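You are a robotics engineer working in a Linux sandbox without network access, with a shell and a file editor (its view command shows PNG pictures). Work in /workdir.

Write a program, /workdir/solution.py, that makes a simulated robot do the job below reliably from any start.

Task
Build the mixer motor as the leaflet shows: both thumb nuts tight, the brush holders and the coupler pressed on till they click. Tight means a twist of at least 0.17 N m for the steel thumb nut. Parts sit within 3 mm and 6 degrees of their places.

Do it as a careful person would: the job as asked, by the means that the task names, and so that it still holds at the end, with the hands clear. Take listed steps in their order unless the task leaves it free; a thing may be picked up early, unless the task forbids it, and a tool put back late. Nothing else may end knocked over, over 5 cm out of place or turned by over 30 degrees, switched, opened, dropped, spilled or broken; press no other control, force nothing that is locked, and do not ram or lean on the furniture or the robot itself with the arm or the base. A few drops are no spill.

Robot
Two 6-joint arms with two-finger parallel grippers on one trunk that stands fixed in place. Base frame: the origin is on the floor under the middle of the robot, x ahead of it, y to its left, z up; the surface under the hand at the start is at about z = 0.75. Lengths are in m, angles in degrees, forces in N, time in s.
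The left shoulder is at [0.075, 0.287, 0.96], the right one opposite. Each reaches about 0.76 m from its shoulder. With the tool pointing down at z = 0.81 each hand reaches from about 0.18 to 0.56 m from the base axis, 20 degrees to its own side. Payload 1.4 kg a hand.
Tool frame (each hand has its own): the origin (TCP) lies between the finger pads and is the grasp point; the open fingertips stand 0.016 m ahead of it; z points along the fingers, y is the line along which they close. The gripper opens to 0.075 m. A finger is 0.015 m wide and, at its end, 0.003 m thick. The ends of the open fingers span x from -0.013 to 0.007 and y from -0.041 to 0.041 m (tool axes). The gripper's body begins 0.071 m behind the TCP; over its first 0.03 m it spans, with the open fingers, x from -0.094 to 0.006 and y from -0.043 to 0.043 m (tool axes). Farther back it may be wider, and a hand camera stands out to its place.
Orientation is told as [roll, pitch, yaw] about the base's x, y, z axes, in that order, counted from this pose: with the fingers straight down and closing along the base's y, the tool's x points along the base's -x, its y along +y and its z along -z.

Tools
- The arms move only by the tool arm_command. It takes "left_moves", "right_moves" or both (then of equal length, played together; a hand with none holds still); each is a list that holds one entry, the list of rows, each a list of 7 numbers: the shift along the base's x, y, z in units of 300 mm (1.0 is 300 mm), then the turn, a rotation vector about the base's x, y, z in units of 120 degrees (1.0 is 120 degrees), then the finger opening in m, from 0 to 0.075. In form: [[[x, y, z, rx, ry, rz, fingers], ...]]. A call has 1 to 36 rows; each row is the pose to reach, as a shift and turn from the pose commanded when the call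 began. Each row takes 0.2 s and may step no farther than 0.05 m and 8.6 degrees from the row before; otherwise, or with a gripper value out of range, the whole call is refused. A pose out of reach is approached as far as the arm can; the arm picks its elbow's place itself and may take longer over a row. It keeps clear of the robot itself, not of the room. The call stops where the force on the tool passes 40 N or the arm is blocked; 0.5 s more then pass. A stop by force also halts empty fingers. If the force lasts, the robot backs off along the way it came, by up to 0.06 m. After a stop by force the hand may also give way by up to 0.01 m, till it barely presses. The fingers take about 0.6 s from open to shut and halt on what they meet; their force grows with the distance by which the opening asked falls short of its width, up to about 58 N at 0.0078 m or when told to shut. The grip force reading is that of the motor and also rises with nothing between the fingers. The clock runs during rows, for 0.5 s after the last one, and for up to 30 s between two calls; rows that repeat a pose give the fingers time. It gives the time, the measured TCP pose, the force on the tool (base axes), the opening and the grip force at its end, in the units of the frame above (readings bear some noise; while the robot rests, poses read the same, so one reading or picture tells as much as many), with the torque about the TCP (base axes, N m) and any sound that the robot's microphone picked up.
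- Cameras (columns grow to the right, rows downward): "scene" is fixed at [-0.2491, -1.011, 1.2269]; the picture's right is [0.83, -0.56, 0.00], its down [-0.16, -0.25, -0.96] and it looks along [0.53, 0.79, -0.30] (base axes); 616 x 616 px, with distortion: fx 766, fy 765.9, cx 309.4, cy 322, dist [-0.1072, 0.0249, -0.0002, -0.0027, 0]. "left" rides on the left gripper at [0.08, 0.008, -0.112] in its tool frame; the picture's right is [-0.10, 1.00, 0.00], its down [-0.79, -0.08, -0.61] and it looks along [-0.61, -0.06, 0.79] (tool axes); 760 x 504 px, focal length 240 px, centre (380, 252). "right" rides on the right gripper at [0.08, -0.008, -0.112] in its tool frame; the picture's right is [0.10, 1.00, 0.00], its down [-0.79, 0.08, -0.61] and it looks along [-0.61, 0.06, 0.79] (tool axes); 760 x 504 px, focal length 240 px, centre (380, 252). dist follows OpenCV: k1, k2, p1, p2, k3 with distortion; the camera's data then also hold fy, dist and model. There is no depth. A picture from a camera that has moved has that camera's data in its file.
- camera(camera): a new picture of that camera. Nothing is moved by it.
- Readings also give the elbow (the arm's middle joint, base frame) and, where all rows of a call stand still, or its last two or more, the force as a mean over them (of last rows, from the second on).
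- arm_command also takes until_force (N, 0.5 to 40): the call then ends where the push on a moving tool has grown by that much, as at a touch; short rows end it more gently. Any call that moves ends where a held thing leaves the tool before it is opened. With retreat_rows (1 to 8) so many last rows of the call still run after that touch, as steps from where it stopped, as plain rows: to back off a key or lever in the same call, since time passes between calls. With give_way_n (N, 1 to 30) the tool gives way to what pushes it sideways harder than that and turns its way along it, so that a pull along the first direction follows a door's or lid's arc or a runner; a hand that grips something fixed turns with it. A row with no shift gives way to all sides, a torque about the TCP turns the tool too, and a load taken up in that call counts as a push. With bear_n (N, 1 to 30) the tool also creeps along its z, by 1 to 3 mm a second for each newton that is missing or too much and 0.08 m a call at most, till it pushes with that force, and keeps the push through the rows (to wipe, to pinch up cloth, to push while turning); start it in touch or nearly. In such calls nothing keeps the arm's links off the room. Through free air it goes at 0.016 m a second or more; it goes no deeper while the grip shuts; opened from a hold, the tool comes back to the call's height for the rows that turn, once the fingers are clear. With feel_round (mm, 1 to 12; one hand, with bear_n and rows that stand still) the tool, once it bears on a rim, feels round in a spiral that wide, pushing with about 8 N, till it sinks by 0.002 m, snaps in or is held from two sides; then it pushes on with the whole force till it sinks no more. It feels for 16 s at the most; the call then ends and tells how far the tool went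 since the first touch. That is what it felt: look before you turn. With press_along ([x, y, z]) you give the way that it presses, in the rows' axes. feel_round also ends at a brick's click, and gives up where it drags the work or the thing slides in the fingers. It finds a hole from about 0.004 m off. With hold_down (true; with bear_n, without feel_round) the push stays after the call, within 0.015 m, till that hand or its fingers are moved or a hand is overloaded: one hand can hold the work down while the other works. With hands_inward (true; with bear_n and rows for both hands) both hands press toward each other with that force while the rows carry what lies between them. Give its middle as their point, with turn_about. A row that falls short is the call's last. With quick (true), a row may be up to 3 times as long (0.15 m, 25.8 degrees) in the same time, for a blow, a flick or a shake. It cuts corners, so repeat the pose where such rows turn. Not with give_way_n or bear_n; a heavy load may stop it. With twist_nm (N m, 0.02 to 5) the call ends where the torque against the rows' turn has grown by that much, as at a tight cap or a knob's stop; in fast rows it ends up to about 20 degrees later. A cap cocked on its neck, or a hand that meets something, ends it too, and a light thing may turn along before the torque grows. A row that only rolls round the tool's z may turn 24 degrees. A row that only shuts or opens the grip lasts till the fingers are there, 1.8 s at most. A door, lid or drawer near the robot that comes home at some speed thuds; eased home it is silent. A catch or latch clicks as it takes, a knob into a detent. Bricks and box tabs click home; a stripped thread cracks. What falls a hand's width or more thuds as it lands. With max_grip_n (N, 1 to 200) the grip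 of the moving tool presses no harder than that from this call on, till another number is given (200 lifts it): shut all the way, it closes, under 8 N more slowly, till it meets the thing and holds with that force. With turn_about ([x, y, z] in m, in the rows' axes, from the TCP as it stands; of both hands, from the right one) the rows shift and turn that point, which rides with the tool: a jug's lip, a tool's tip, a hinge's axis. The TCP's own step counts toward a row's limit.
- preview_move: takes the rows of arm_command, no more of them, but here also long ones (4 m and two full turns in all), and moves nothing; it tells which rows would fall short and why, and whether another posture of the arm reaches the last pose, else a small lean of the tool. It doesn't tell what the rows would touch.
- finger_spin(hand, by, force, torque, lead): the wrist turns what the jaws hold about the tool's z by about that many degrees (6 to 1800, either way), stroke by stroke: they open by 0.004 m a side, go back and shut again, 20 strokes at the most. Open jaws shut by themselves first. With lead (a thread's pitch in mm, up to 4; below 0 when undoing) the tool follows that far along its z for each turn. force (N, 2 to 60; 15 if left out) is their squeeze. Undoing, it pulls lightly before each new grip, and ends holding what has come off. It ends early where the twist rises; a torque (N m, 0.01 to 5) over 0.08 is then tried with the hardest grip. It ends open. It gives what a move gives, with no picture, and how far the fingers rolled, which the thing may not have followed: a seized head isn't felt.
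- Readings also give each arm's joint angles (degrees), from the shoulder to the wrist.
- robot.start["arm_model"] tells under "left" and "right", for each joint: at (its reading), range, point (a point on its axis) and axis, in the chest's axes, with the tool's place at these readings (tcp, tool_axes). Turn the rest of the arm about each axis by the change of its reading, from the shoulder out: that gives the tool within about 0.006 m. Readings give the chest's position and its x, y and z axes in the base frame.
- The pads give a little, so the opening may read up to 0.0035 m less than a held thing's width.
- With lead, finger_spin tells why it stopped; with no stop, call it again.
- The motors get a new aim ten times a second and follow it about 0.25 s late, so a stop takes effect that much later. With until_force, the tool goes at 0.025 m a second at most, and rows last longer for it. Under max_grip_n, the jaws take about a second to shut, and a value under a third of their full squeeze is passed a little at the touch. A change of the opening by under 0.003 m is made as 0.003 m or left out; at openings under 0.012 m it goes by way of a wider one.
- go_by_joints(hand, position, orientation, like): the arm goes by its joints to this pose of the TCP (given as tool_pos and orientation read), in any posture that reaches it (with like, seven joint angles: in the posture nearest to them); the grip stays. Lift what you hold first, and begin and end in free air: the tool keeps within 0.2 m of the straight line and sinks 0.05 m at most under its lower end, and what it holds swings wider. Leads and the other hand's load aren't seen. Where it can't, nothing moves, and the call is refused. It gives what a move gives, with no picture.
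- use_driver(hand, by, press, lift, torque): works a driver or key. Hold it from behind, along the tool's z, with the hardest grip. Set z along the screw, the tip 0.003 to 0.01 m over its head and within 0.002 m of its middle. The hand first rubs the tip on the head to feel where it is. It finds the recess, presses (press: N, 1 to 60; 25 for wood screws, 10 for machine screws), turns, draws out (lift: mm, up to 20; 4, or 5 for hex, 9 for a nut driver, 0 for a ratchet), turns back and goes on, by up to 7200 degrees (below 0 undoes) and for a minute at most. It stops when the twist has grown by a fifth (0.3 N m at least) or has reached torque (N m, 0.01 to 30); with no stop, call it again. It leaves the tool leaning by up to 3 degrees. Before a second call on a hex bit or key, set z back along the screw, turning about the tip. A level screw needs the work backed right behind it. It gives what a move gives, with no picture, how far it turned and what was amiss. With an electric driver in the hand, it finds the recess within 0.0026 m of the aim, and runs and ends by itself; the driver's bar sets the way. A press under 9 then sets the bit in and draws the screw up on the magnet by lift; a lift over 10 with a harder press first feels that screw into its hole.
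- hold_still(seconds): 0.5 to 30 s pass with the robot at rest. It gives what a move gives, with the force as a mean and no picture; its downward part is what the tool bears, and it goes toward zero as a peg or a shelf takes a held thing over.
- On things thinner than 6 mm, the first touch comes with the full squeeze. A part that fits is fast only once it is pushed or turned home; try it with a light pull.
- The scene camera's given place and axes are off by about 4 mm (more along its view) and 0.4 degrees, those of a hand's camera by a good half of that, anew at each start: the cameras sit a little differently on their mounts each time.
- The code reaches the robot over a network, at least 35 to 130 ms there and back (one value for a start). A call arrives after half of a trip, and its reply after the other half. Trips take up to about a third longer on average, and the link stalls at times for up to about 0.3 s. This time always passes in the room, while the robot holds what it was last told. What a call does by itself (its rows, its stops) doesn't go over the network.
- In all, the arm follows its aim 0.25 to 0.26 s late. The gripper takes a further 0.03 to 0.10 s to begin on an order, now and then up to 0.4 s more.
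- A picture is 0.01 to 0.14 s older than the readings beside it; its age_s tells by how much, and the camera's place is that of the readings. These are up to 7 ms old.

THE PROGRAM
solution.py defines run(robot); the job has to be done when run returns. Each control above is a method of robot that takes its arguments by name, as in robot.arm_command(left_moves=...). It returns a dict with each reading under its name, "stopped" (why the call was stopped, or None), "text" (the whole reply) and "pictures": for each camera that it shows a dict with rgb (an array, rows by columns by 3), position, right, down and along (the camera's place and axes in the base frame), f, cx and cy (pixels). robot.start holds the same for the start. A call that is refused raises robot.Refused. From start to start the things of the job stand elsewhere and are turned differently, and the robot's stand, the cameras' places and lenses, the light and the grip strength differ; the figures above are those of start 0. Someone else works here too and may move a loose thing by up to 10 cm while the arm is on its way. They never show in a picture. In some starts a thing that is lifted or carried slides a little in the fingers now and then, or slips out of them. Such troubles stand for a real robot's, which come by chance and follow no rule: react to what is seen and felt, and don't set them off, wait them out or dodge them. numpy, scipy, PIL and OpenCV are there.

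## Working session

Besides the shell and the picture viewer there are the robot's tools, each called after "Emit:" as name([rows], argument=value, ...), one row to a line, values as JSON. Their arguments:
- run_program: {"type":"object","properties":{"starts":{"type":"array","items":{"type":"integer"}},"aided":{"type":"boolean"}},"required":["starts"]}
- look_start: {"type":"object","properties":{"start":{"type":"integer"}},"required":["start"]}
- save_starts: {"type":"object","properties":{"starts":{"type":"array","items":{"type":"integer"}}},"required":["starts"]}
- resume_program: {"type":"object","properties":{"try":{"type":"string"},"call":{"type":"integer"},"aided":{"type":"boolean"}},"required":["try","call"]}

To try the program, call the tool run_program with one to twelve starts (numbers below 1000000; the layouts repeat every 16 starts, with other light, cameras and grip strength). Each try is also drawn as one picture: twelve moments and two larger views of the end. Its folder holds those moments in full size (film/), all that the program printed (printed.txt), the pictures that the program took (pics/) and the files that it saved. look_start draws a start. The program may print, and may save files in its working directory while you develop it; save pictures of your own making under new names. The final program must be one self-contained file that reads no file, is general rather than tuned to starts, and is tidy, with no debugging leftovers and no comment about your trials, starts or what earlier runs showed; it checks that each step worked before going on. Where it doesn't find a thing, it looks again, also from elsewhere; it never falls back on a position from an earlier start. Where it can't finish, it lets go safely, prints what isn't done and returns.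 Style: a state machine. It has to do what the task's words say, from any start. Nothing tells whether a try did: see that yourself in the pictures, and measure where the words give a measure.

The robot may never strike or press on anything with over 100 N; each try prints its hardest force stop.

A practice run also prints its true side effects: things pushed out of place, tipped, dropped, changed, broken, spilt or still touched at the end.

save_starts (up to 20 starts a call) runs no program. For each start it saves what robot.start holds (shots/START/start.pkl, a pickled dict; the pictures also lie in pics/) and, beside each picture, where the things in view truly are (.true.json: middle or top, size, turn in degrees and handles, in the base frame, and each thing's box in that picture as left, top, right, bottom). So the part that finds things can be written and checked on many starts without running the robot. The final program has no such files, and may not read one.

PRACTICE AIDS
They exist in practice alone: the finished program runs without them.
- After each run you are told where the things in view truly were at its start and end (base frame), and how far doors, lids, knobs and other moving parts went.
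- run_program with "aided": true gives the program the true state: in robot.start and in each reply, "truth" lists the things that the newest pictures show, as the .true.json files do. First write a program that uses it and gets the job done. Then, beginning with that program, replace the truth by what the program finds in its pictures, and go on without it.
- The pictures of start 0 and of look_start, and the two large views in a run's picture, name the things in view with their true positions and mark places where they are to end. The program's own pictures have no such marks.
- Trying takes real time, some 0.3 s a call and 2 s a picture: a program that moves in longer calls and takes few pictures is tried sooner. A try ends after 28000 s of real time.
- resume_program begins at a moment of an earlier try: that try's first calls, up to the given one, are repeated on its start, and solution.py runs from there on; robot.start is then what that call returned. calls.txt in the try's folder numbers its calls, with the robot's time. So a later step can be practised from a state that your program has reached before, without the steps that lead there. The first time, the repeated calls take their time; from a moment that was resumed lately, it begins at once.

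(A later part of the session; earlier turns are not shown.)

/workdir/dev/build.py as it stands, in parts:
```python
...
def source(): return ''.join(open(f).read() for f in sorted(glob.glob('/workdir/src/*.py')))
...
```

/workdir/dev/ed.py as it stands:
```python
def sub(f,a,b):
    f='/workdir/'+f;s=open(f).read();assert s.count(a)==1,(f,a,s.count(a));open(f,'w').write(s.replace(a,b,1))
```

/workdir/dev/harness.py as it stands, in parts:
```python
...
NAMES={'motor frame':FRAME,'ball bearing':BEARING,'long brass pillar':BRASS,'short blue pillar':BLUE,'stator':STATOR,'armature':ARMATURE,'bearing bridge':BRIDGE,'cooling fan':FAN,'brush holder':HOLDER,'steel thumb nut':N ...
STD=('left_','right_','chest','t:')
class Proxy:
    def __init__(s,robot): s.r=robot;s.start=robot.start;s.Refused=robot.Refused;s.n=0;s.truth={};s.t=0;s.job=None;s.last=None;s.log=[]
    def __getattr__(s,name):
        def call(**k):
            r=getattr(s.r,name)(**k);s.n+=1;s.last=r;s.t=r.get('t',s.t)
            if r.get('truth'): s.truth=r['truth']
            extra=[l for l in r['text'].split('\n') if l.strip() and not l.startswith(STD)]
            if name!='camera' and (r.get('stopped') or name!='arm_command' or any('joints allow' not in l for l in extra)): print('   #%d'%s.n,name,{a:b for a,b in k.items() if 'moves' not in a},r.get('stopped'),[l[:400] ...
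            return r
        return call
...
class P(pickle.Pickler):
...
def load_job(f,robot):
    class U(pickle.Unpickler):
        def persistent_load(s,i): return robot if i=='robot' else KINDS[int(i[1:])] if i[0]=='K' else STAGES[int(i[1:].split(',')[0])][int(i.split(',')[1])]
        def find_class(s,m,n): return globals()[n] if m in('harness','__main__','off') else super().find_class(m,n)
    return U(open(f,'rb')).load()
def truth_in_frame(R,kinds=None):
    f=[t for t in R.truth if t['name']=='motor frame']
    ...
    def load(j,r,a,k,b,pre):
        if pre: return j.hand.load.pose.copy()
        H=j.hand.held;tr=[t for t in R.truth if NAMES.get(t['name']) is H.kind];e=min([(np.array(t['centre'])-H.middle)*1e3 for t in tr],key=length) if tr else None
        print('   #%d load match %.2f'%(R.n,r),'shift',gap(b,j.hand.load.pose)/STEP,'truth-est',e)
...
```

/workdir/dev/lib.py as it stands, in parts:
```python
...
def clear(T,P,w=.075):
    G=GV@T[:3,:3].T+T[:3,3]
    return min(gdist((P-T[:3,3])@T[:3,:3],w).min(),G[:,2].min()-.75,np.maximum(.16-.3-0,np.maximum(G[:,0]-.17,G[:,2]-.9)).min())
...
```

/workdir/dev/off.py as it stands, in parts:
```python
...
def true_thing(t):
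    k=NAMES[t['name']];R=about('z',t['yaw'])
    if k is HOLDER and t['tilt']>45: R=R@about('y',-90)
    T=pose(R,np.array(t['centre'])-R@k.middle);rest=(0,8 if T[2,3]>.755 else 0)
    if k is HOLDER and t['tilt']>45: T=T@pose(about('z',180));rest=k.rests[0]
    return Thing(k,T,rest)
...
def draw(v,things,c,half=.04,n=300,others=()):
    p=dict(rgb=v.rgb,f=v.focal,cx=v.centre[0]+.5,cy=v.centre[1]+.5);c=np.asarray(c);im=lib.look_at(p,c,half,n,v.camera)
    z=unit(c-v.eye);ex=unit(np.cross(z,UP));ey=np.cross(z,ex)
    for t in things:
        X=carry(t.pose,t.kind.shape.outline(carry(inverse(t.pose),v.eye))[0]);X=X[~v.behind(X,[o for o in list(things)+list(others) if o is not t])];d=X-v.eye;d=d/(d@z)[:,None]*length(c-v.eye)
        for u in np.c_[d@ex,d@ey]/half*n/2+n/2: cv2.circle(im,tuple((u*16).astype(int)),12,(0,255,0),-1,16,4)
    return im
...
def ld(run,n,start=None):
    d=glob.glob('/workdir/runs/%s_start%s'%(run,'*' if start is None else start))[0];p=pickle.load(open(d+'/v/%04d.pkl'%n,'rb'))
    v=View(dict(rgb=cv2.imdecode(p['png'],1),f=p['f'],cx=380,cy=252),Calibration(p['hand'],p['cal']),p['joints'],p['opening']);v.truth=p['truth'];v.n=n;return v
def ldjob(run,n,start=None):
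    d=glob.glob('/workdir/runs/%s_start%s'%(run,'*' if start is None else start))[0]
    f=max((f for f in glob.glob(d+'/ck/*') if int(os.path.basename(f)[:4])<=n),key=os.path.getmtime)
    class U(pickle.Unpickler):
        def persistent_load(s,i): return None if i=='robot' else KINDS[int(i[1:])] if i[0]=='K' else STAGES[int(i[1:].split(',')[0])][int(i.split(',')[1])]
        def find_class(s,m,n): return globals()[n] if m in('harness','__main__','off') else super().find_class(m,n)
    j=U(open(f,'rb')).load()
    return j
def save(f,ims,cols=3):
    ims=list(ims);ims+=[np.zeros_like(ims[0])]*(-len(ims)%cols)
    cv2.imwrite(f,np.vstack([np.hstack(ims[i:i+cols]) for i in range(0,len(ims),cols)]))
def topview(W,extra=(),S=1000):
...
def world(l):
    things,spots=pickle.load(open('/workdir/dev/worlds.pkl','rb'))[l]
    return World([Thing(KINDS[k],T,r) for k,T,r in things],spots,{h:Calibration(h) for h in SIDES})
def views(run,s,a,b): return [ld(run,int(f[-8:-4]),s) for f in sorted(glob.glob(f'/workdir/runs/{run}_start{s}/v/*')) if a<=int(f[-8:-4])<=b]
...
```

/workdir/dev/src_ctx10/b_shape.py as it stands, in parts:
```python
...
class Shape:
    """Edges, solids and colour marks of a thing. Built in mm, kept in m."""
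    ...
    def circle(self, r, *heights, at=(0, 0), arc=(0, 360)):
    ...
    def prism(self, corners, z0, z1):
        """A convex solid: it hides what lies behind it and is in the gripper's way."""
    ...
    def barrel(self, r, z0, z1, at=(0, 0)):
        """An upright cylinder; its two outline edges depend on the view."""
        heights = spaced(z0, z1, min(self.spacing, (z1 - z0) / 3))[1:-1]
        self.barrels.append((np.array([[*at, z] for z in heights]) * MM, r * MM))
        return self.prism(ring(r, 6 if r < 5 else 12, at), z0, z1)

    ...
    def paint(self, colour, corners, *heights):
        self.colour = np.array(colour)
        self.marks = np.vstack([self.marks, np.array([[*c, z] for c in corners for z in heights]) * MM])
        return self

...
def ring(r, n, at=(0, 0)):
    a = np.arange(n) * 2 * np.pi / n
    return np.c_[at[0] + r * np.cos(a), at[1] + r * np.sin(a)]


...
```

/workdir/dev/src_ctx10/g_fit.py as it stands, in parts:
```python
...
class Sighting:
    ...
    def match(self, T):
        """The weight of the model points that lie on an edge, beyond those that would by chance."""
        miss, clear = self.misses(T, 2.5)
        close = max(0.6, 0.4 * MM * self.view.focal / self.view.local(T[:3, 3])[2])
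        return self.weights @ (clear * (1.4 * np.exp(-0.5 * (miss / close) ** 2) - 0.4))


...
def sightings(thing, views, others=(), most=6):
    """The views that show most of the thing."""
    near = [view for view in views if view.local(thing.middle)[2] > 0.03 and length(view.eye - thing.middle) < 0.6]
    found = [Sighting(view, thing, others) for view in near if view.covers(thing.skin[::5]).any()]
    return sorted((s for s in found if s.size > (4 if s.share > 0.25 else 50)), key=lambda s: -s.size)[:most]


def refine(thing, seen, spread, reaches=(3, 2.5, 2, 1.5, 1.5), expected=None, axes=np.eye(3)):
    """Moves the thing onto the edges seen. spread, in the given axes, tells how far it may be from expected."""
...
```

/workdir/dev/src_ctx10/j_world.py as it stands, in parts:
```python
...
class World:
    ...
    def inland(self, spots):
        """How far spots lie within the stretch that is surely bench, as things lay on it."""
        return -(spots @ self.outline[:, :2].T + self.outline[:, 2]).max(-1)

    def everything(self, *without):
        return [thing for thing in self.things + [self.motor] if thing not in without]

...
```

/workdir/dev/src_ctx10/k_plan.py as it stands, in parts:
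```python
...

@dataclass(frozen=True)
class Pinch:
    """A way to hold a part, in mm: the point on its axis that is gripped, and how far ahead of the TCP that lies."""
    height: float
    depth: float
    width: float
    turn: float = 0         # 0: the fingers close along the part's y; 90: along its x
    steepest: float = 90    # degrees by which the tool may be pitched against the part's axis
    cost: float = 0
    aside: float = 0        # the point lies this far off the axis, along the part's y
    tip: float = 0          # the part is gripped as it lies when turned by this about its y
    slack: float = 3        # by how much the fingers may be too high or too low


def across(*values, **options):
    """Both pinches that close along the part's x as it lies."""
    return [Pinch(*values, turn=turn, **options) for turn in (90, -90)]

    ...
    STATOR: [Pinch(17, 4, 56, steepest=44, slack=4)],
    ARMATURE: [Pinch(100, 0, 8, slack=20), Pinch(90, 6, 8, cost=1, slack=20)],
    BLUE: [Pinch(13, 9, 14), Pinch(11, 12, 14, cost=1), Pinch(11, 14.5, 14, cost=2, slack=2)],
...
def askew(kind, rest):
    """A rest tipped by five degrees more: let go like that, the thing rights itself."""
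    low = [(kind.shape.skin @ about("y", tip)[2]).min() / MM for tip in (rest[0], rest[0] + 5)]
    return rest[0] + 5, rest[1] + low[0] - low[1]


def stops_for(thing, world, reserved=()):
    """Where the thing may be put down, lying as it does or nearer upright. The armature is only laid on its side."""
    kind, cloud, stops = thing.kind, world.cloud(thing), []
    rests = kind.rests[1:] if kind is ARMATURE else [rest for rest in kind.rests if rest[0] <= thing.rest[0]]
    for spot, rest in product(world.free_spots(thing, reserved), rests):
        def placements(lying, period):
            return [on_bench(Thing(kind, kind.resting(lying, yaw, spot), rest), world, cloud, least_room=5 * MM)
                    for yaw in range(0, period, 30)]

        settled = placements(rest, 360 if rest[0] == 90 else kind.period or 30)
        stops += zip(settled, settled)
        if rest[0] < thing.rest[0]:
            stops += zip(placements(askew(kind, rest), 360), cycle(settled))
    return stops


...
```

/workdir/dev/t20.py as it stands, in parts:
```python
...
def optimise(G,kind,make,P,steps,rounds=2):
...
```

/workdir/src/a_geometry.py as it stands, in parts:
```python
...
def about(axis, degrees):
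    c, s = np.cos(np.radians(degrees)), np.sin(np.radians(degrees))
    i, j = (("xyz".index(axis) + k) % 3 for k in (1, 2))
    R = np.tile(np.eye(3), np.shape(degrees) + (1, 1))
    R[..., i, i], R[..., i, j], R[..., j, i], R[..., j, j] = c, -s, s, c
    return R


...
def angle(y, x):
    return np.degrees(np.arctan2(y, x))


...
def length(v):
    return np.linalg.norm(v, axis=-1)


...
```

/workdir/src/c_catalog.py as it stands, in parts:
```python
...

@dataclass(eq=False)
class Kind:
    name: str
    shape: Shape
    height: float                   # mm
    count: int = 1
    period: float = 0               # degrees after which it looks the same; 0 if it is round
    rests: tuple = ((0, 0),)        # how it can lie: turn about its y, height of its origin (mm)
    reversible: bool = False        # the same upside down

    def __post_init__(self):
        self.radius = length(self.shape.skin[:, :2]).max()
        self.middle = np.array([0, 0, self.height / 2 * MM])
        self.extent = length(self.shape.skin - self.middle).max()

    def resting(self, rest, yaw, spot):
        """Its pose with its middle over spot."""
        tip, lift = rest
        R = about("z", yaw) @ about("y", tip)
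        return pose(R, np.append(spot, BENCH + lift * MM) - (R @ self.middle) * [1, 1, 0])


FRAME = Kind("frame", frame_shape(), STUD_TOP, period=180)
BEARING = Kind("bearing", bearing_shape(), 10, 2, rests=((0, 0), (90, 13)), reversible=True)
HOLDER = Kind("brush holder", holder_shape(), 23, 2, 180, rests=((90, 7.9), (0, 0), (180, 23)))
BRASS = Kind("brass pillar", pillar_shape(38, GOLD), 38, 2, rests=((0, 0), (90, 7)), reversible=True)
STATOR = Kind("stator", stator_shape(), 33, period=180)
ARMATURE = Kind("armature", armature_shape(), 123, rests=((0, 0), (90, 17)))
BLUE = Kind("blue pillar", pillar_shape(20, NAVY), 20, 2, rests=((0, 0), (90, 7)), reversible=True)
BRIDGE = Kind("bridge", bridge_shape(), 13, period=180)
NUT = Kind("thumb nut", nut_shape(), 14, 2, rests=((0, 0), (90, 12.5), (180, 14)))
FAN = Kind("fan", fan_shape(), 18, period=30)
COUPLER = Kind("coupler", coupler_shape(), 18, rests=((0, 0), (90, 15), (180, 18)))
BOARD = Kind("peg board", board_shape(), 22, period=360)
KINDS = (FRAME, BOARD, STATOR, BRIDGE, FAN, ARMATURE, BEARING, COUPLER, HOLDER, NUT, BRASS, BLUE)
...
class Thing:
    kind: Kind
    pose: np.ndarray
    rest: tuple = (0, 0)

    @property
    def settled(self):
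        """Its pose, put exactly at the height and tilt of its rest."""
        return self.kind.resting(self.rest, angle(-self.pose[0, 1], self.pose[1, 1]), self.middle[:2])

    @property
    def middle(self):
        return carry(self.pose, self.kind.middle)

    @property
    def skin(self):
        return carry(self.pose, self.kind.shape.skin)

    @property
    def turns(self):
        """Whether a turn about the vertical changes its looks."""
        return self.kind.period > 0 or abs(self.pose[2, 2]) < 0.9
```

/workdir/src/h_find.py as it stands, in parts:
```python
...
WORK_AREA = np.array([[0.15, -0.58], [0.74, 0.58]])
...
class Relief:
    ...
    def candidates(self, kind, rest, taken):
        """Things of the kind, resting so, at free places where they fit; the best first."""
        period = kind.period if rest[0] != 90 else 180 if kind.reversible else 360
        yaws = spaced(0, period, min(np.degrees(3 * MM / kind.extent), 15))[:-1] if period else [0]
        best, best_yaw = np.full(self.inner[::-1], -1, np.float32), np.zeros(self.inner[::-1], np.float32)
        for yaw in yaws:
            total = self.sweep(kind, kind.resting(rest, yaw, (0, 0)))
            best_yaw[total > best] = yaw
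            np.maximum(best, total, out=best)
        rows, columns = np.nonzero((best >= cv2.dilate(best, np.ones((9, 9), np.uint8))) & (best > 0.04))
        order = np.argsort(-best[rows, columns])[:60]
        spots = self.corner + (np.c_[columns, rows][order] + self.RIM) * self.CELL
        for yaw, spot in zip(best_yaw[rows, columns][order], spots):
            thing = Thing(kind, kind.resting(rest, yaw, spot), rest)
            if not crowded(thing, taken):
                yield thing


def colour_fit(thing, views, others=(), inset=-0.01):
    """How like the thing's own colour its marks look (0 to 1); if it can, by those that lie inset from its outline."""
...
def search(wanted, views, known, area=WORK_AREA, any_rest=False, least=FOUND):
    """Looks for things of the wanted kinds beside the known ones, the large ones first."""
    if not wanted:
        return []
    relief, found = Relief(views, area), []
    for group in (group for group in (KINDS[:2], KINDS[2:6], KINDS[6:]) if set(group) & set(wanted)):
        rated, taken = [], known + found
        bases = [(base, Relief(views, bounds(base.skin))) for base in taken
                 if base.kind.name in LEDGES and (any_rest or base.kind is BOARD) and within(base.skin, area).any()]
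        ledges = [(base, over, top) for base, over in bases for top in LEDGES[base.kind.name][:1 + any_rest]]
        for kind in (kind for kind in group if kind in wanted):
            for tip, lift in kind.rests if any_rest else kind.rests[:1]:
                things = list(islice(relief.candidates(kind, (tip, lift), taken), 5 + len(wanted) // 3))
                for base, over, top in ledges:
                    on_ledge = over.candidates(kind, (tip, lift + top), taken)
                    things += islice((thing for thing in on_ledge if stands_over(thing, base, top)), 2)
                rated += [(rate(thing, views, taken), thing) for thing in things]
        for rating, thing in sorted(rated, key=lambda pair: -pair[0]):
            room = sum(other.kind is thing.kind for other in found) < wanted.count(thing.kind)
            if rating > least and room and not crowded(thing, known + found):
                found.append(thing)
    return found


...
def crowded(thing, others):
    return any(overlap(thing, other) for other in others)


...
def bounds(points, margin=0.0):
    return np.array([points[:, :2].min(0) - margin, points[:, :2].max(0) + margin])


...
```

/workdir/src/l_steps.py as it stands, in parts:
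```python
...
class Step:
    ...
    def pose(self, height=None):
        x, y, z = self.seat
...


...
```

View /tmp/a.png

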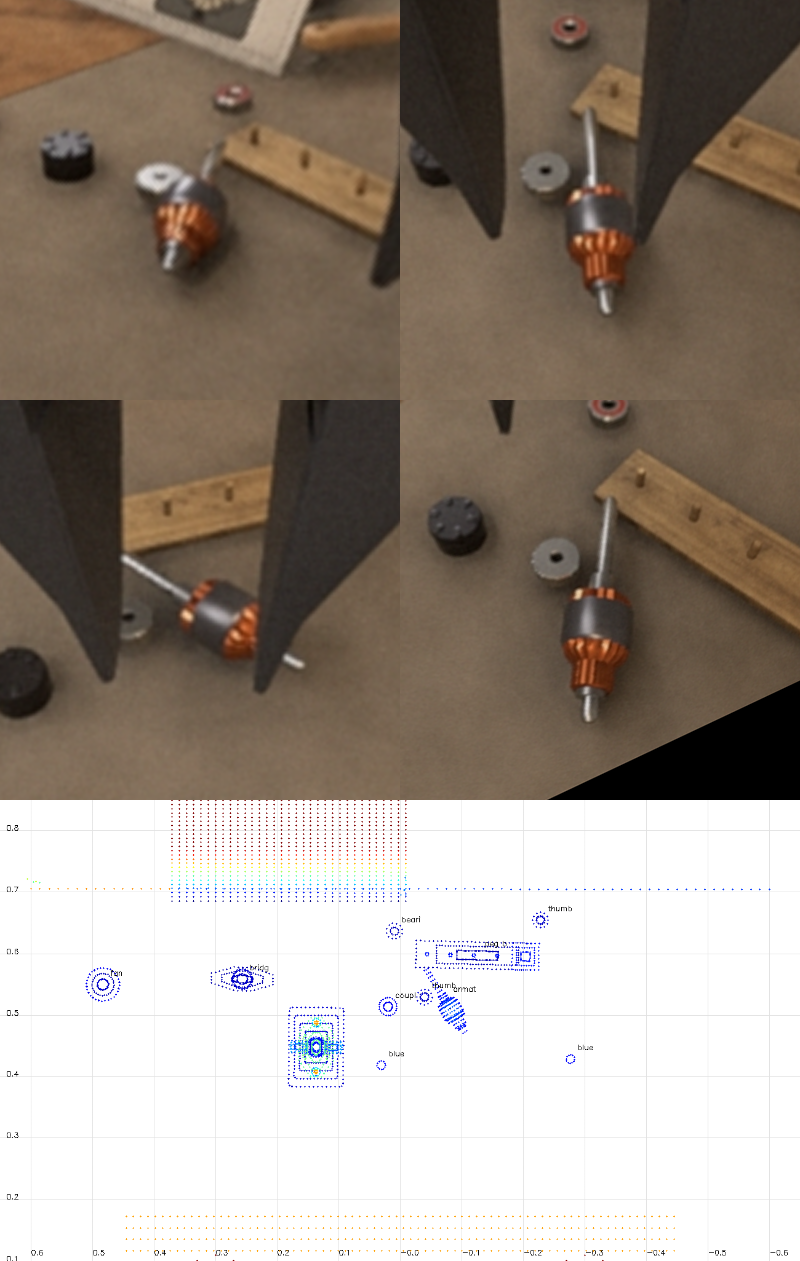

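```bash
cd /workdir/dev; python3 - <<'E'
from ed import sub
sub('src/c_catalog.py','''@dataclass(eq=False)
class Kind:''','''@dataclass(frozen=True)
class Rest:
    """How a thing can lie: spun about its z, then tipped about y (degrees), with its origin this high (mm)."""
    tip: float = 0
    lift: float = 0
    spin: float = 0

    @property
    def on_side(self):
        return self.tip % 180 > 0


UPRIGHT = Rest()


@dataclass(eq=False)
class Kind:''')
sub('src/c_catalog.py','''    rests: tuple = ((0, 0),)        # how it can lie: turn about its y, height of its origin (mm)
''','''    rests: tuple = (UPRIGHT,)       # how it can lie; the usual way first
''')
sub('src/c_catalog.py','''        tip, lift = rest
        R = about("z", yaw) @ about("y", tip)
        return pose(R, np.append(spot, BENCH + lift * MM) - (R @ self.middle) * [1, 1, 0])''','''        R = about("z", yaw) @ about("y", rest.tip) @ about("z", rest.spin)
        return pose(R, np.append(spot, BENCH + rest.lift * MM) - (R @ self.middle) * [1, 1, 0])''')
s=open('/workdir/src/c_catalog.py').read()
s=s.replace('rests=((0, 0), (90, 13))','rests=(UPRIGHT, Rest(90, 13))').replace('rests=((90, 7.9), (0, 0), (180, 23))','rests=(Rest(90, 7.9), UPRIGHT, Rest(180, 23), Rest(55, 5.6, 90))')
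s=s.replace('rests=((0, 0), (90, 7))','rests=(UPRIGHT, Rest(90, 7))').replace('rests=((0, 0), (90, 17))','rests=(UPRIGHT, Rest(88, 15.6))')
s=s.replace('rests=((0, 0), (90, 12.5), (180, 14))','rests=(UPRIGHT, Rest(90, 12.5), Rest(180, 14))').replace('rests=((0, 0), (90, 15), (180, 18))','rests=(UPRIGHT, Rest(90, 15), Rest(180, 18))')
s=s.replace('    rest: tuple = (0, 0)','    rest: Rest = UPRIGHT')
s=s.replace('''        return self.kind.resting(self.rest, angle(-self.pose[0, 1], self.pose[1, 1]), self.middle[:2])''','''        hinge = (self.pose[:3, :3] @ about("z", -self.rest.spin))[:, 1]
        return self.kind.resting(self.rest, angle(-hinge[0], hinge[1]), self.middle[:2])''')
open('/workdir/src/c_catalog.py','w').write(s)
sub('src/h_find.py','''kind.period if rest[0] != 90 else 180 if kind.reversible else 360''','''kind.period if not rest.on_side else 180 if kind.reversible else 360''')
sub('src/h_find.py','''            for tip, lift in kind.rests if any_rest else kind.rests[:1]:
                things = list(islice(relief.candidates(kind, (tip, lift), taken), 5 + len(wanted) // 3))
                for base, over, top in ledges:
                    on_ledge = over.candidates(kind, (tip, lift + top), taken)''','''            for rest in kind.rests if any_rest else kind.rests[:1]:
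                things = list(islice(relief.candidates(kind, rest, taken), 5 + len(wanted) // 3))
                for base, over, top in ledges:
                    on_ledge = over.candidates(kind, replace(rest, lift=rest.lift + top), taken)''')
sub('src/k_plan.py','''    low = [(kind.shape.skin @ about("y", tip)[2]).min() / MM for tip in (rest[0], rest[0] + 5)]
    return rest[0] + 5, rest[1] + low[0] - low[1]''','''    low = [(kind.shape.skin @ about("y", tip)[2]).min() / MM for tip in (rest.tip, rest.tip + 5)]
    return Rest(rest.tip + 5, rest.lift + low[0] - low[1])''')
sub('src/k_plan.py','''    rests = kind.rests[1:] if kind is ARMATURE else [rest for rest in kind.rests if rest[0] <= thing.rest[0]]
''','''    rests = [rest for rest in kind.rests if rest.tip <= thing.rest.tip and rest.spin in (0, thing.rest.spin)]
    rests = kind.rests[1:] if kind is ARMATURE else rests
''')
sub('src/k_plan.py','''360 if rest[0] == 90 else kind.period or 30)''','''360 if rest.on_side else kind.period or 30)''')
sub('src/k_plan.py','''if rest[0] < thing.rest[0]:''','''if rest.tip < thing.rest.tip:''')
sub('src/k_plan.py','''    ARMATURE: [Pinch(100, 0, 8, slack=20), Pinch(90, 6, 8, cost=1, slack=20)],''','''    ARMATURE: [Pinch(100, 0, 8, slack=20), Pinch(90, 6, 8, cost=1, slack=20),
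               *(Pinch(45, 5, 34, turn, steepest=36, cost=1, tip=90) for turn in (0, 180))],''')
# dev: old checkpoints have tuple rests
s=open('/workdir/dev/off.py').read()
s=s.replace("rest=(0,8 if T[2,3]>.755 else 0)","rest=Rest(0,8 if T[2,3]>.755 else 0)")
s=s.replace("    j=U(open(f,'rb')).load()\n","    j=U(open(f,'rb')).load()\n    for t in (j.world.everything()+j.world.fitted if j.world else [])+([j.move.source.thing,j.move.target.thing] if j.move else []):\n        if isinstance(t.rest,tuple): t.rest=Rest(*t.rest)\n")
s=s.replace("Thing(KINDS[k],T,r) for k,T,r in things","Thing(KINDS[k],T,Rest(*r)) for k,T,r in things")
open('/workdir/dev/off.py','w').write(s)
s=open('/workdir/dev/harness.py').read()
s=s.replace("    return U(open(f,'rb')).load()\n","    j=U(open(f,'rb')).load()\n    for t in (j.world.everything()+j.world.fitted if j.world else [])+([j.move.source.thing,j.move.target.thing] if j.move else []):\n        if isinstance(t.rest,tuple): t.rest=Rest(*t.rest)\n    return j\n")
s=s.replace("class Proxy:","Rest.__repr__=lambda r:'(%g,%g)'%(r.tip,r.lift)\nclass Proxy:",1)
open('/workdir/dev/harness.py','w').write(s)
E
grep -n "rest\[" /workdir/src/*.py; grep -rn "armature" /workdir/runs/03[127]*/out.txt | grep "truth \[" | grep -v ", 0)" | cut -c1-200 | awk -F: '{print $1,$3}' | uniq | head; cat > t22.py <<'E'
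# ratings of true and false candidates in FIND views
from off import *
import ast
Rest.__repr__=lambda r:'(%g,%g)'%(r.tip,r.lift)
rate0=rate;LOG=[]
def rate(t,*a,**k):
    r=rate0(t,*a,**k);LOG.append((r,t));return r
import off;off.rate=rate
for d in sorted(sum((glob.glob(f'/workdir/runs/{r}_start*') for r in sys.argv[1:]),[])):
    run,s=d.split('/')[-1].split('_start');s=int(s);L=open(d+'/out.txt').read().split('\n');a=None;cnt=0
    for i,l in enumerate(L):
        m=re.match(r'== #(\d+) FIND',l)
        if m: a=n0=int(m[1])
        m=re.match(r'   #(\d+) UPDATE lost (.*) found (.*) missing (.*)',l)
        if m and a is not None:
            b=int(m[1]);V=views(run,s,a+1,b);a=b;names=re.findall(r"'([a-z ]+)'",m[3]+m[4])
            if not names or not V or cnt>=5: continue
            cnt+=1;j=ldjob(run,n0,s);W=j.world;kinds=[k for k in KINDS if k.name in names and k is not BOARD]
            tr=[t for v in V for t in v.truth or [] if t['name'] in NAMES]
            known=[t for t in W.everything() if t is W.motor or t.kind is BOARD or any(NAMES[u['name']] is t.kind and length(t.middle-u['centre'])<.008 for u in tr) or t.kind not in kinds]
            LOG.clear();search(kinds,V,known,WORK_AREA if len(V)>6 or j.doubt is None else bounds(j.doubt[None],.15),True)
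            for k in kinds:
                R=sorted([(r,t) for r,t in LOG if t.kind is k and r>0 and not crowded(t,known)],key=lambda x:-x[0])
                ok=lambda t:any(NAMES[u['name']] is k and length(t.middle-u['centre'])<.012 for u in tr)
                print(run,s,b,len(V),k.name,'TRUE',['%.2f %s in %.2f'%(r,t.rest,W.inland(t.middle[:2])) for r,t in R if ok(t)][:2],'FALSE',['%.2f %s in %.2f'%(r,t.rest,W.inland(t.middle[:2])) for r,t in R if not ok(t)][:2],flush=True)
E
(python3 t22.py 031 > /tmp/c.txt 2>&1 &  python3 t22.py 029 030 032 037 > /tmp/h.txt 2>&1; wait); cat /tmp/c.txt /tmp/h.txt | sed "s/'//g"
```

```text
/workdir/runs/031_start65/out.txt       truth [('armature', [0.473, -0.204, 0.768], 90)]
/workdir/runs/031_start70/out.txt       truth [('armature', [0.354, -0.24, 0.768], 90)]
/workdir/runs/037_start81/out.txt       truth [('armature', [0.477, -0.125, 0.768], 88)]
031 64 404 5 stator TRUE [0.71 (0,0) in 0.06] FALSE [0.17 (0,0) in 0.08, 0.14 (0,0) in 0.04]
031 64 491 5 armature TRUE [0.24 (88,15.6) in 0.10] FALSE [0.07 (88,15.6) in 0.12]
031 64 615 5 blue pillar TRUE [0.51 (0,0) in 0.13] FALSE [0.19 (90,21) in 0.10, 0.16 (90,21) in 0.10]
031 64 700 5 bridge TRUE [0.65 (0,0) in 0.07] FALSE []
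031 64 767 5 thumb nut TRUE [0.47 (0,0) in 0.03, 0.32 (180,14) in 0.04] FALSE [0.12 (90,12.5) in 0.06]
031 65 205 5 bearing TRUE [0.61 (0,0) in 0.09, 0.11 (90,13) in 0.08] FALSE [0.10 (90,13) in -0.06, 0.10 (90,13) in -0.06]
031 65 305 5 brush holder TRUE [0.22 (90,7.9) in 0.07, 0.22 (0,0) in 0.07] FALSE [0.14 (0,0) in -0.07, 0.13 (90,7.9) in -0.09]
031 65 498 5 stator TRUE [0.71 (0,0) in 0.12] FALSE []
031 65 566 5 armature TRUE [0.14 (88,15.6) in 0.11] FALSE []
031 65 627 24 armature TRUE [0.19 (88,15.6) in 0.11] FALSE []
031 66 242 5 brush holder TRUE [0.48 (90,21.9) in 0.14, 0.30 (0,14) in 0.14] FALSE [0.14 (0,8) in 0.07, 0.11 (180,45) in 0.06]
031 66 448 5 brass pillar TRUE [0.44 (0,14) in 0.10] FALSE [0.16 (90,15) in 0.06, 0.15 (90,15) in 0.04]
031 66 611 5 armature TRUE [0.53 (0,0) in 0.13] FALSE []
031 66 764 5 bridge TRUE [0.67 (0,0) in 0.07] FALSE [0.15 (0,8) in 0.05]
031 66 1076 5 fan TRUE [] FALSE []
031 67 154 5 bearing TRUE [0.43 (0,0) in 0.07, 0.18 (90,13) in 0.07] FALSE [0.12 (90,13) in 0.06, 0.11 (90,27) in 0.12]
031 67 440 5 stator TRUE [0.65 (0,0) in 0.04] FALSE [0.15 (0,0) in 0.07]
031 67 549 5 blue pillar TRUE [0.57 (0,0) in 0.07] FALSE [0.11 (90,21) in 0.05, 0.09 (90,21) in 0.09]
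031 67 641 5 thumb nut TRUE [0.40 (0,22) in 0.04, 0.23 (180,36) in 0.04] FALSE [0.09 (90,34.5) in 0.06, 0.06 (90,12.5) in 0.07]
031 67 729 24 thumb nut TRUE [0.48 (0,22) in 0.04, 0.25 (180,36) in 0.04] FALSE [0.17 (180,14) in -0.26, 0.14 (90,12.5) in -0.04]
031 68 336 5 brass pillar TRUE [0.67 (0,0) in 0.14] FALSE [0.15 (90,15) in 0.05, 0.13 (90,29) in 0.02]
031 68 483 5 armature TRUE [] FALSE [0.11 (88,23.6) in 0.04]
031 68 547 24 armature TRUE [] FALSE []
031 68 618 24 armature TRUE [] FALSE []
031 68 690 24 armature TRUE [] FALSE []
031 69 125 5 bearing TRUE [0.66 (0,0) in 0.14] FALSE [0.16 (90,13) in 0.10, 0.15 (90,13) in 0.13]
031 69 251 5 brush holder TRUE [0.40 (0,0) in 0.05, 0.27 (90,7.9) in 0.06] FALSE [0.16 (0,0) in 0.03, 0.15 (0,0) in -0.06]
031 69 486 5 brass pillar TRUE [] FALSE [0.16 (90,7) in 0.12, 0.11 (90,7) in 0.11]
031 69 579 24 brass pillar TRUE [] FALSE [0.18 (90,15) in 0.09, 0.15 (90,29) in 0.05]
031 69 697 24 brass pillar TRUE [] FALSE [0.17 (90,15) in 0.09, 0.13 (90,15) in 0.07]
031 70 541 5 stator TRUE [0.49 (0,0) in 0.11] FALSE []
031 70 541 5 bridge TRUE [0.47 (0,0) in 0.03] FALSE []
031 70 604 5 armature TRUE [] FALSE []
031 70 665 24 armature TRUE [0.21 (88,15.6) in -0.01] FALSE [0.08 (88,23.6) in 0.06]
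031 70 791 5 bridge TRUE [0.43 (0,0) in 0.02] FALSE []
031 70 863 5 thumb nut TRUE [] FALSE [0.21 (90,26.5) in 0.06, 0.15 (90,12.5) in 0.04]
031 71 147 5 bearing TRUE [0.52 (0,0) in 0.10] FALSE []
031 71 288 5 brush holder TRUE [0.35 (0,8) in 0.08, 0.21 (90,15.9) in 0.08] FALSE [0.16 (55,5.6) in -0.02, 0.15 (180,23) in -0.05]
031 71 532 5 brass pillar TRUE [0.53 (90,7) in 0.07] FALSE [0.24 (90,15) in 0.07, 0.15 (90,21) in 0.07]
031 71 695 5 blue pillar TRUE [0.58 (0,8) in 0.07, 0.28 (0,0) in 0.07] FALSE [0.32 (0,14) in 0.08, 0.18 (90,21) in 0.05]
031 71 818 4 thumb nut TRUE [0.44 (0,0) in 0.04, 0.26 (180,14) in 0.04] FALSE [0.19 (90,26.5) in 0.09, 0.13 (180,36) in 0.05]
029 48 669 5 thumb nut TRUE [0.40 (0,0) in 0.05, 0.22 (180,14) in 0.05] FALSE [0.14 (180,14) in 0.11]
029 49 137 24 armature TRUE [0.51 (0,0) in 0.02] FALSE []
029 50 534 5 blue pillar TRUE [0.40 (90,7) in 0.03] FALSE [0.15 (90,21) in 0.12, 0.10 (90,15) in 0.07]
029 50 552 5 thumb nut TRUE [0.52 (0,0) in 0.06, 0.21 (180,14) in 0.06] FALSE [0.16 (90,26.5) in 0.13, 0.15 (180,14) in -0.08]
029 53 403 5 brass pillar TRUE [0.40 (0,0) in 0.01] FALSE [0.14 (90,7) in -0.05, 0.12 (90,7) in -0.05]
029 58 181 24 blue pillar TRUE [0.47 (0,0) in 0.01] FALSE [0.15 (90,7) in -0.25, 0.13 (0,0) in -0.24]
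030 55 826 4 fan TRUE [0.49 (0,0) in 0.03] FALSE []
030 57 830 4 bearing TRUE [0.35 (0,0) in 0.10] FALSE [0.16 (90,27) in 0.03, 0.13 (90,27) in 0.15]
030 61 391 5 blue pillar TRUE [0.57 (0,0) in 0.05, 0.12 (90,7) in 0.05] FALSE [0.12 (90,15) in 0.09, 0.10 (90,7) in -0.05]
030 62 756 5 thumb nut TRUE [0.58 (0,0) in 0.03, 0.31 (180,14) in 0.03] FALSE [0.15 (90,26.5) in 0.07, 0.08 (90,12.5) in -0.12]
030 63 103 4 bearing TRUE [0.69 (0,0) in 0.06, 0.14 (90,13) in 0.07] FALSE [0.12 (90,13) in -0.02, 0.11 (90,13) in -0.03]
032 75 381 5 stator TRUE [0.47 (0,0) in 0.07] FALSE []
032 75 381 5 brass pillar TRUE [] FALSE [0.12 (90,7) in 0.08, 0.11 (90,7) in 0.04]
032 75 444 24 brass pillar TRUE [] FALSE [0.16 (90,15) in 0.10, 0.11 (90,29) in 0.05]
032 75 501 24 brass pillar TRUE [] FALSE [0.16 (90,15) in 0.09, 0.13 (90,29) in 0.07]
032 75 573 24 brass pillar TRUE [] FALSE [0.15 (90,15) in 0.09, 0.12 (90,29) in 0.05]
032 75 647 24 brass pillar TRUE [] FALSE [0.16 (90,15) in 0.10, 0.14 (90,29) in 0.07]
032 77 247 5 brush holder TRUE [0.58 (90,7.9) in 0.15, 0.31 (180,23) in 0.15] FALSE [0.13 (55,5.6) in 0.15, 0.13 (0,0) in -0.05]
032 77 453 5 armature TRUE [0.49 (0,0) in 0.15] FALSE []
032 77 501 5 blue pillar TRUE [0.52 (0,0) in 0.07] FALSE [0.30 (0,14) in 0.15, 0.10 (90,21) in 0.16]
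032 79 360 5 brass pillar TRUE [] FALSE [0.18 (90,29) in 0.03, 0.11 (90,15) in 0.07]
032 79 441 24 brass pillar TRUE [] FALSE [0.17 (90,15) in 0.07, 0.16 (90,7) in -0.04]
032 79 546 24 brass pillar TRUE [] FALSE [0.18 (90,15) in 0.07, 0.15 (90,7) in -0.04]
032 79 615 24 brass pillar TRUE [] FALSE [0.15 (90,15) in 0.07, 0.15 (90,7) in 0.04]
032 79 696 24 brass pillar TRUE [] FALSE [0.16 (90,15) in 0.07, 0.14 (90,7) in -0.04]
037 81 420 5 armature TRUE [0.14 (88,15.6) in 0.13] FALSE []
037 81 420 5 thumb nut TRUE [0.34 (0,0) in 0.12, 0.16 (180,14) in 0.12] FALSE [0.15 (0,14) in 0.12, 0.11 (180,28) in 0.12]
037 81 478 24 armature TRUE [] FALSE []
037 81 544 24 armature TRUE [0.12 (88,15.6) in 0.13] FALSE []
037 81 601 24 armature TRUE [0.14 (88,15.6) in 0.13] FALSE []
037 82 257 4 thumb nut TRUE [0.51 (0,0) in -0.00, 0.24 (180,14) in -0.00] FALSE [0.16 (90,12.5) in -0.08]
037 83 627 5 thumb nut TRUE [0.69 (0,0) in -0.02, 0.30 (180,14) in -0.02] FALSE [0.13 (90,12.5) in 0.07, 0.12 (180,36) in 0.05]
037 84 195 5 brush holder TRUE [0.27 (55,5.6) in -0.00, 0.10 (180,23) in -0.00] FALSE [0.14 (0,14) in 0.03, 0.11 (90,21.9) in 0.03]
037 84 264 24 brush holder TRUE [0.31 (55,5.6) in -0.00, 0.08 (0,0) in -0.00] FALSE [0.26 (0,0) in -0.24, 0.24 (0,0) in -0.23]
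037 84 347 5 brush holder TRUE [] FALSE [0.29 (90,7.9) in -0.34, 0.26 (90,7.9) in -0.39]
037 84 366 5 brush holder TRUE [] FALSE [0.37 (90,7.9) in -0.34, 0.30 (55,5.6) in -0.24]
037 84 449 5 brush holder TRUE [] FALSE [0.34 (55,5.6) in -0.24, 0.28 (0,0) in -0.33]
037 85 150 24 armature TRUE [0.37 (0,0) in 0.08] FALSE []
037 85 695 24 armature TRUE [0.13 (88,15.6) in 0.14] FALSE []
037 86 307 5 brush holder TRUE [0.40 (90,7.9) in 0.02, 0.32 (180,23) in 0.02] FALSE [0.14 (90,7.9) in 0.02, 0.10 (0,22) in 0.01]
037 86 448 5 brush holder TRUE [0.52 (90,7.9) in 0.07, 0.35 (180,23) in 0.07] FALSE [0.12 (180,37) in 0.01, 0.12 (0,14) in 0.07]
037 87 1326 4 fan TRUE [0.53 (0,0) in 0.03] FALSE []
```

```bash
cd /workdir/dev; cat > t16.py <<'E'
from off import *
ims=[];C=[('031',64,480,491),('031',65,556,566),('031',70,604,665),('037',81,410,420),('037',85,696,705),('031',68,472,483)]
out=[]
for run,s,a,b in C:
    V=views(run,s,a,b);tr=[t for v in V for t in v.truth if t['name']=='armature']
    if not tr: print(s,'not in view');continue
    tr=tr[-1];print(tr);W=ldjob(run,b,s).world;O=[t for t in W.everything() if t.kind is not ARMATURE]
    best=(-1,)
    for yaw in range(0,360,8):
        t=Thing(ARMATURE,ARMATURE.resting(Rest(90,17.3),yaw,tr['centre'][:2]),Rest(90,17.3));S=sightings(t,V,O)
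        m=refine(t,S,np.array([3,3,3,3,3,8.]),(4,3,2.5,2,1.5,1.5))
        if m>best[0]: best=(m,t,S)
    m,t,S=best;print(s,'%.2f'%m,'colour %.2f'%colour_fit(t,[x.view for x in S],O),t.middle*1e3,t.pose[:3,2],t.pose[2,3]*1e3)
    ims+=[draw(x.view,[t],t.middle,.07,330,O) for x in (S*4)[:4]]
    out.append((run,s,[x.view.n for x in S],t.pose,b))
pickle.dump(out,open('/tmp/lying.pkl','wb'))
save('/tmp/a.png',ims,4)
E
python3 t16.py
```

```text
{'name': 'armature', 'centre': [0.492, 0.042, 0.768], 'size': [0.035, 0.035, 0.123], 'yaw': 139.0, 'tilt': 90, 'foot_top_z': [0.743, 0.792]}
64 0.39 colour 0.39 [492.81  41.68 766.97] [ 0.65  0.76 -0.01] 767.5715985608082
{'name': 'armature', 'centre': [0.473, -0.204, 0.768], 'size': [0.035, 0.035, 0.123], 'yaw': 178.0, 'tilt': 90, 'foot_top_z': [0.75, 0.785]}
65 0.26 colour 0.47 [ 473.57 -203.66  766.11] [ 0.03  1.   -0.01] 766.6989552591286
{'name': 'armature', 'centre': [0.354, -0.24, 0.768], 'size': [0.035, 0.035, 0.123], 'yaw': -32.0, 'tilt': 90, 'foot_top_z': [0.749, 0.786]}
70 0.29 colour 0.44 [ 354.05 -240.29  767.55] [-0.49 -0.87 -0.  ] 767.6898068252606
{'name': 'armature', 'centre': [0.477, -0.125, 0.768], 'size': [0.035, 0.035, 0.123], 'yaw': 153.0, 'tilt': 88, 'foot_top_z': [0.745, 0.791]}
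81 0.26 colour 0.24 [ 477.38 -124.67  768.92] [0.58 0.82 0.03] 767.0626290527358
{'name': 'armature', 'centre': [0.523, -0.073, 0.768], 'size': [0.035, 0.035, 0.123], 'yaw': 122.0, 'tilt': 90, 'foot_top_z': [0.747, 0.788]}
85 0.37 colour 0.33 [523.45 -73.84 767.11] [0.85 0.53 0.  ] 767.0433447015297
{'name': 'armature', 'centre': [0.375, -0.103, 0.836], 'size': [0.035, 0.035, 0.123], 'yaw': -75.0, 'tilt': 94, 'foot_top_z': [0.807, 0.864]}
68 0.21 colour 0.50 [375.08 -99.85 767.22] [ 0.83  0.56 -0.  ] 767.4467507347605
```

View /tmp/a.png

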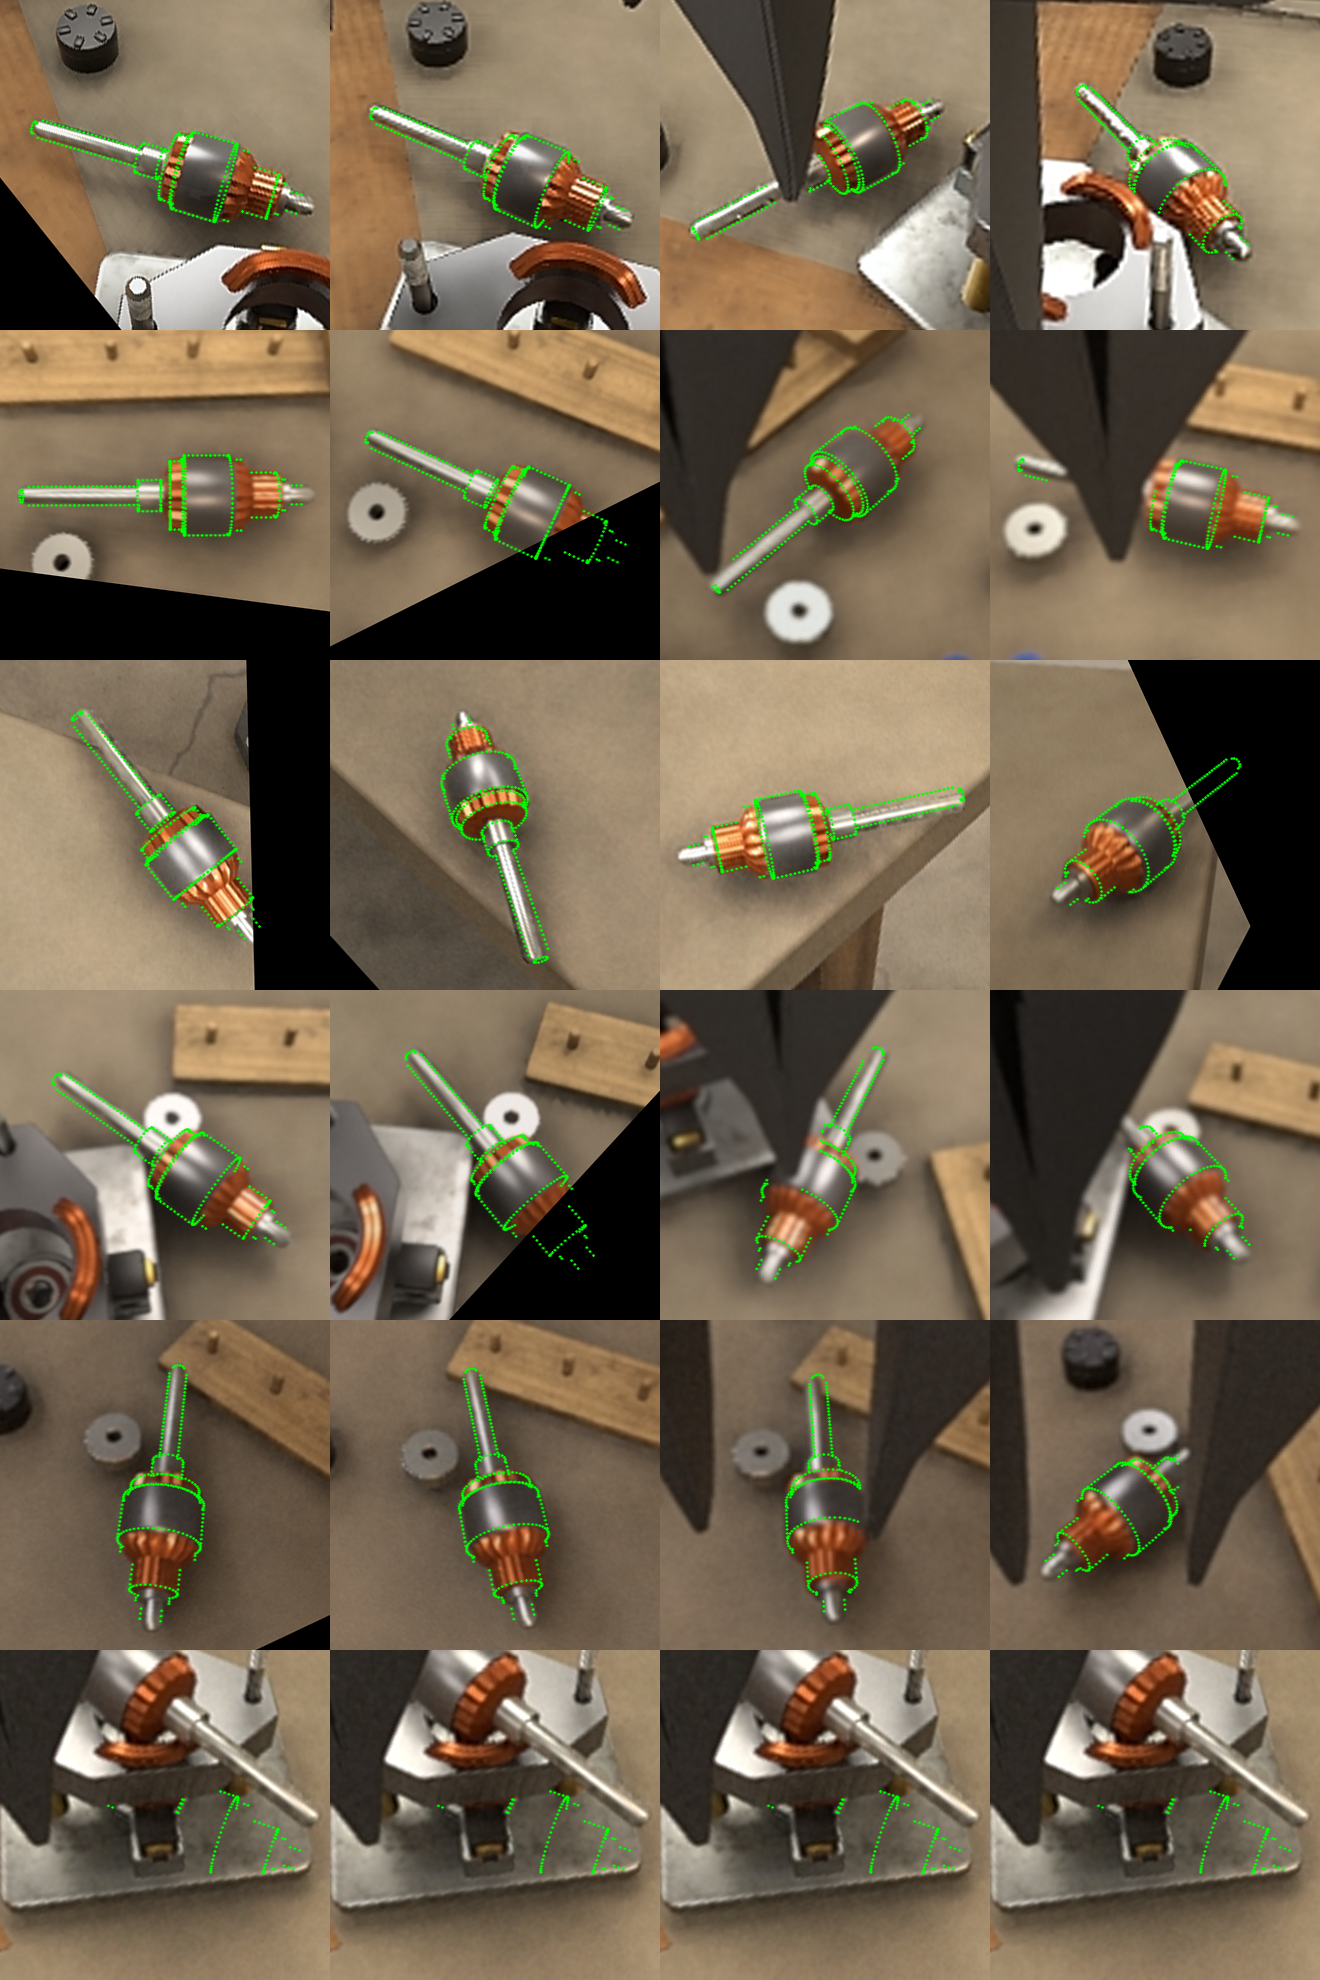

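```bash
cd /workdir/dev; cat > t23.py <<'E'
from t20 import *
G=load(ARMATURE,3);n0=len(G)
for run,s,ns,P,b in pickle.load(open('/tmp/lying.pkl','rb'))[:5]:
    W=ldjob(run,b,s).world;O=[t for t in W.everything() if t.kind is not ARMATURE]
    t=Thing(ARMATURE,P,Rest(90,17.3));G.append([s,t,[ld(run,n,s) for n in ns],O])
def make(p):
    s=Shape().barrel(p['tl'],2,10).barrel(6.5,10,13).barrel(p['cr'],p['cz'],27).barrel(p['lr'],p['lz'],33)
    s.barrel(p['R'],p['z0'],p['z1']).barrel(p['wr'],54,p['wz']).barrel(p['kr'],p['k0'],p['k1']).barrel(p['sr'],73,121.5)
    s.prism(ring(10,8),59,62)
    s.circle(p['cr'],p['cz']).circle(p['R'],p['z0'],p['z1']).circle(p['wr'],p['wz']).circle(p['kr'],p['k0'],p['k1']).circle(p['tr'],122.7).circle(p['wc'],p['wcz'])
    return s
P=dict(tl=4,cr=9.5,cz=15,lr=15,lz=28,R=16.9,z0=35,z1=53.5,wr=14.5,wz=59.5,kr=6.6,k0=63.5,k1=73,sr=3.95,tr=2.7,wc=15.3,wcz=54.5)
st={k:.5 for k in ('cz','lz','z0','z1','wz','k0','k1','wcz')}
optimise(G[n0:],ARMATURE,make,P,st)
optimise(G,ARMATURE,make,P,st)
for marks in ([(11,62)],[(11,62),(9.6,19),(9.6,24)],[(11,62),(9.6,21),(14.6,57)],[(11,62),(9.6,21),(13,29)],[(11,62),(9.6,21)]):
    k=copy(ARMATURE);k.shape=make(P)
    for r,z in marks: k.shape.paint(COPPER,ring(r,12),z)
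    c=np.array([colour_fit(Thing(k,t.pose),vs,o) for s,t,vs,o in G]);print(marks,np.sort(c[:n0])[:4],c[n0:])
V=views('037',84,183,264);O=[t for t in ldjob('037',195,84).world.everything()]
best=(-1,)
for yaw in range(0,360,10):
    r=HOLDER.rests[3];t=Thing(HOLDER,HOLDER.resting(r,yaw,(.408,.104)),r);S=sightings(t,V,O,8);m=refine(t,S,np.array([3,3,2,4,4,8.]),(4,3,2.5,2,1.5,1.5))
    if m>best[0]: best=(m,t,S)
m,t,S=best;print(m,t.pose[2,3]*1e3-750,np.degrees(np.arccos(t.pose[2,2])),t.pose[2,:3],t.middle*1e3,colour_fit(t,[x.view for x in S],O))
save('/tmp/a.png',[draw(x.view,[t],t.middle,.03,300,O) for x in S],4)
E
python3 t23.py
```

```text
old [0.25 0.25 0.25 0.25 0.29 0.36]
start [0.24 0.25 0.25 0.26 0.29 0.37]
{'tl': 3.4, 'cr': 9.7, 'cz': 15, 'lr': 15, 'lz': 28.5, 'R': 17.1, 'z0': 33.5, 'z1': 54.0, 'wr': 14.7, 'wz': 59.5, 'kr': 6.4, 'k0': 62.0, 'k1': 73, 'sr': 3.35, 'tr': 2.7, 'wc': 15.3, 'wcz': 54.5} 0.309 [0.34 0.34 0.34 0.35 0.37 0.45]
{'tl': 3.4, 'cr': 9.9, 'cz': 15, 'lr': 15, 'lz': 28.5, 'R': 16.9, 'z0': 33.5, 'z1': 54.0, 'wr': 14.7, 'wz': 59.5, 'kr': 6.4, 'k0': 62.0, 'k1': 73, 'sr': 3.35, 'tr': 2.7, 'wc': 15.3, 'wcz': 54.5} 0.322 [0.36 0.36 0.36 0.36 0.38 0.46]Traceback (most recent call last):
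  File "/workdir/dev/t23.py", line 15, in <module>
    optimise(G,ARMATURE,make,P,st)
    ~~~~~~~~^^^^^^^^^^^^^^^^^^^^^^
  File "/workdir/dev/t20.py", line 39, in optimise
    print('old',refit(kind));print('start',refit(K(P)))
                ~~~~~^^^^^^
  File "/workdir/dev/t20.py", line 37, in refit
    u=Thing(k,t.pose,t.rest);out.append(refine(u,[Sighting(v,u,o) for v in vs],ON_BENCH,(2,1.5,1.5),u.settled));t.pose=u.pose
                                                                                                    ^^^^^^^^^
  File "/workdir/src/c_catalog.py", line 158, in settled
    hinge = (self.pose[:3, :3] @ about("z", -self.rest.spin))[:, 1]
                                             ^^^^^^^^^^^^^^
AttributeError: 'tuple' object has no attribute 'spin'
```

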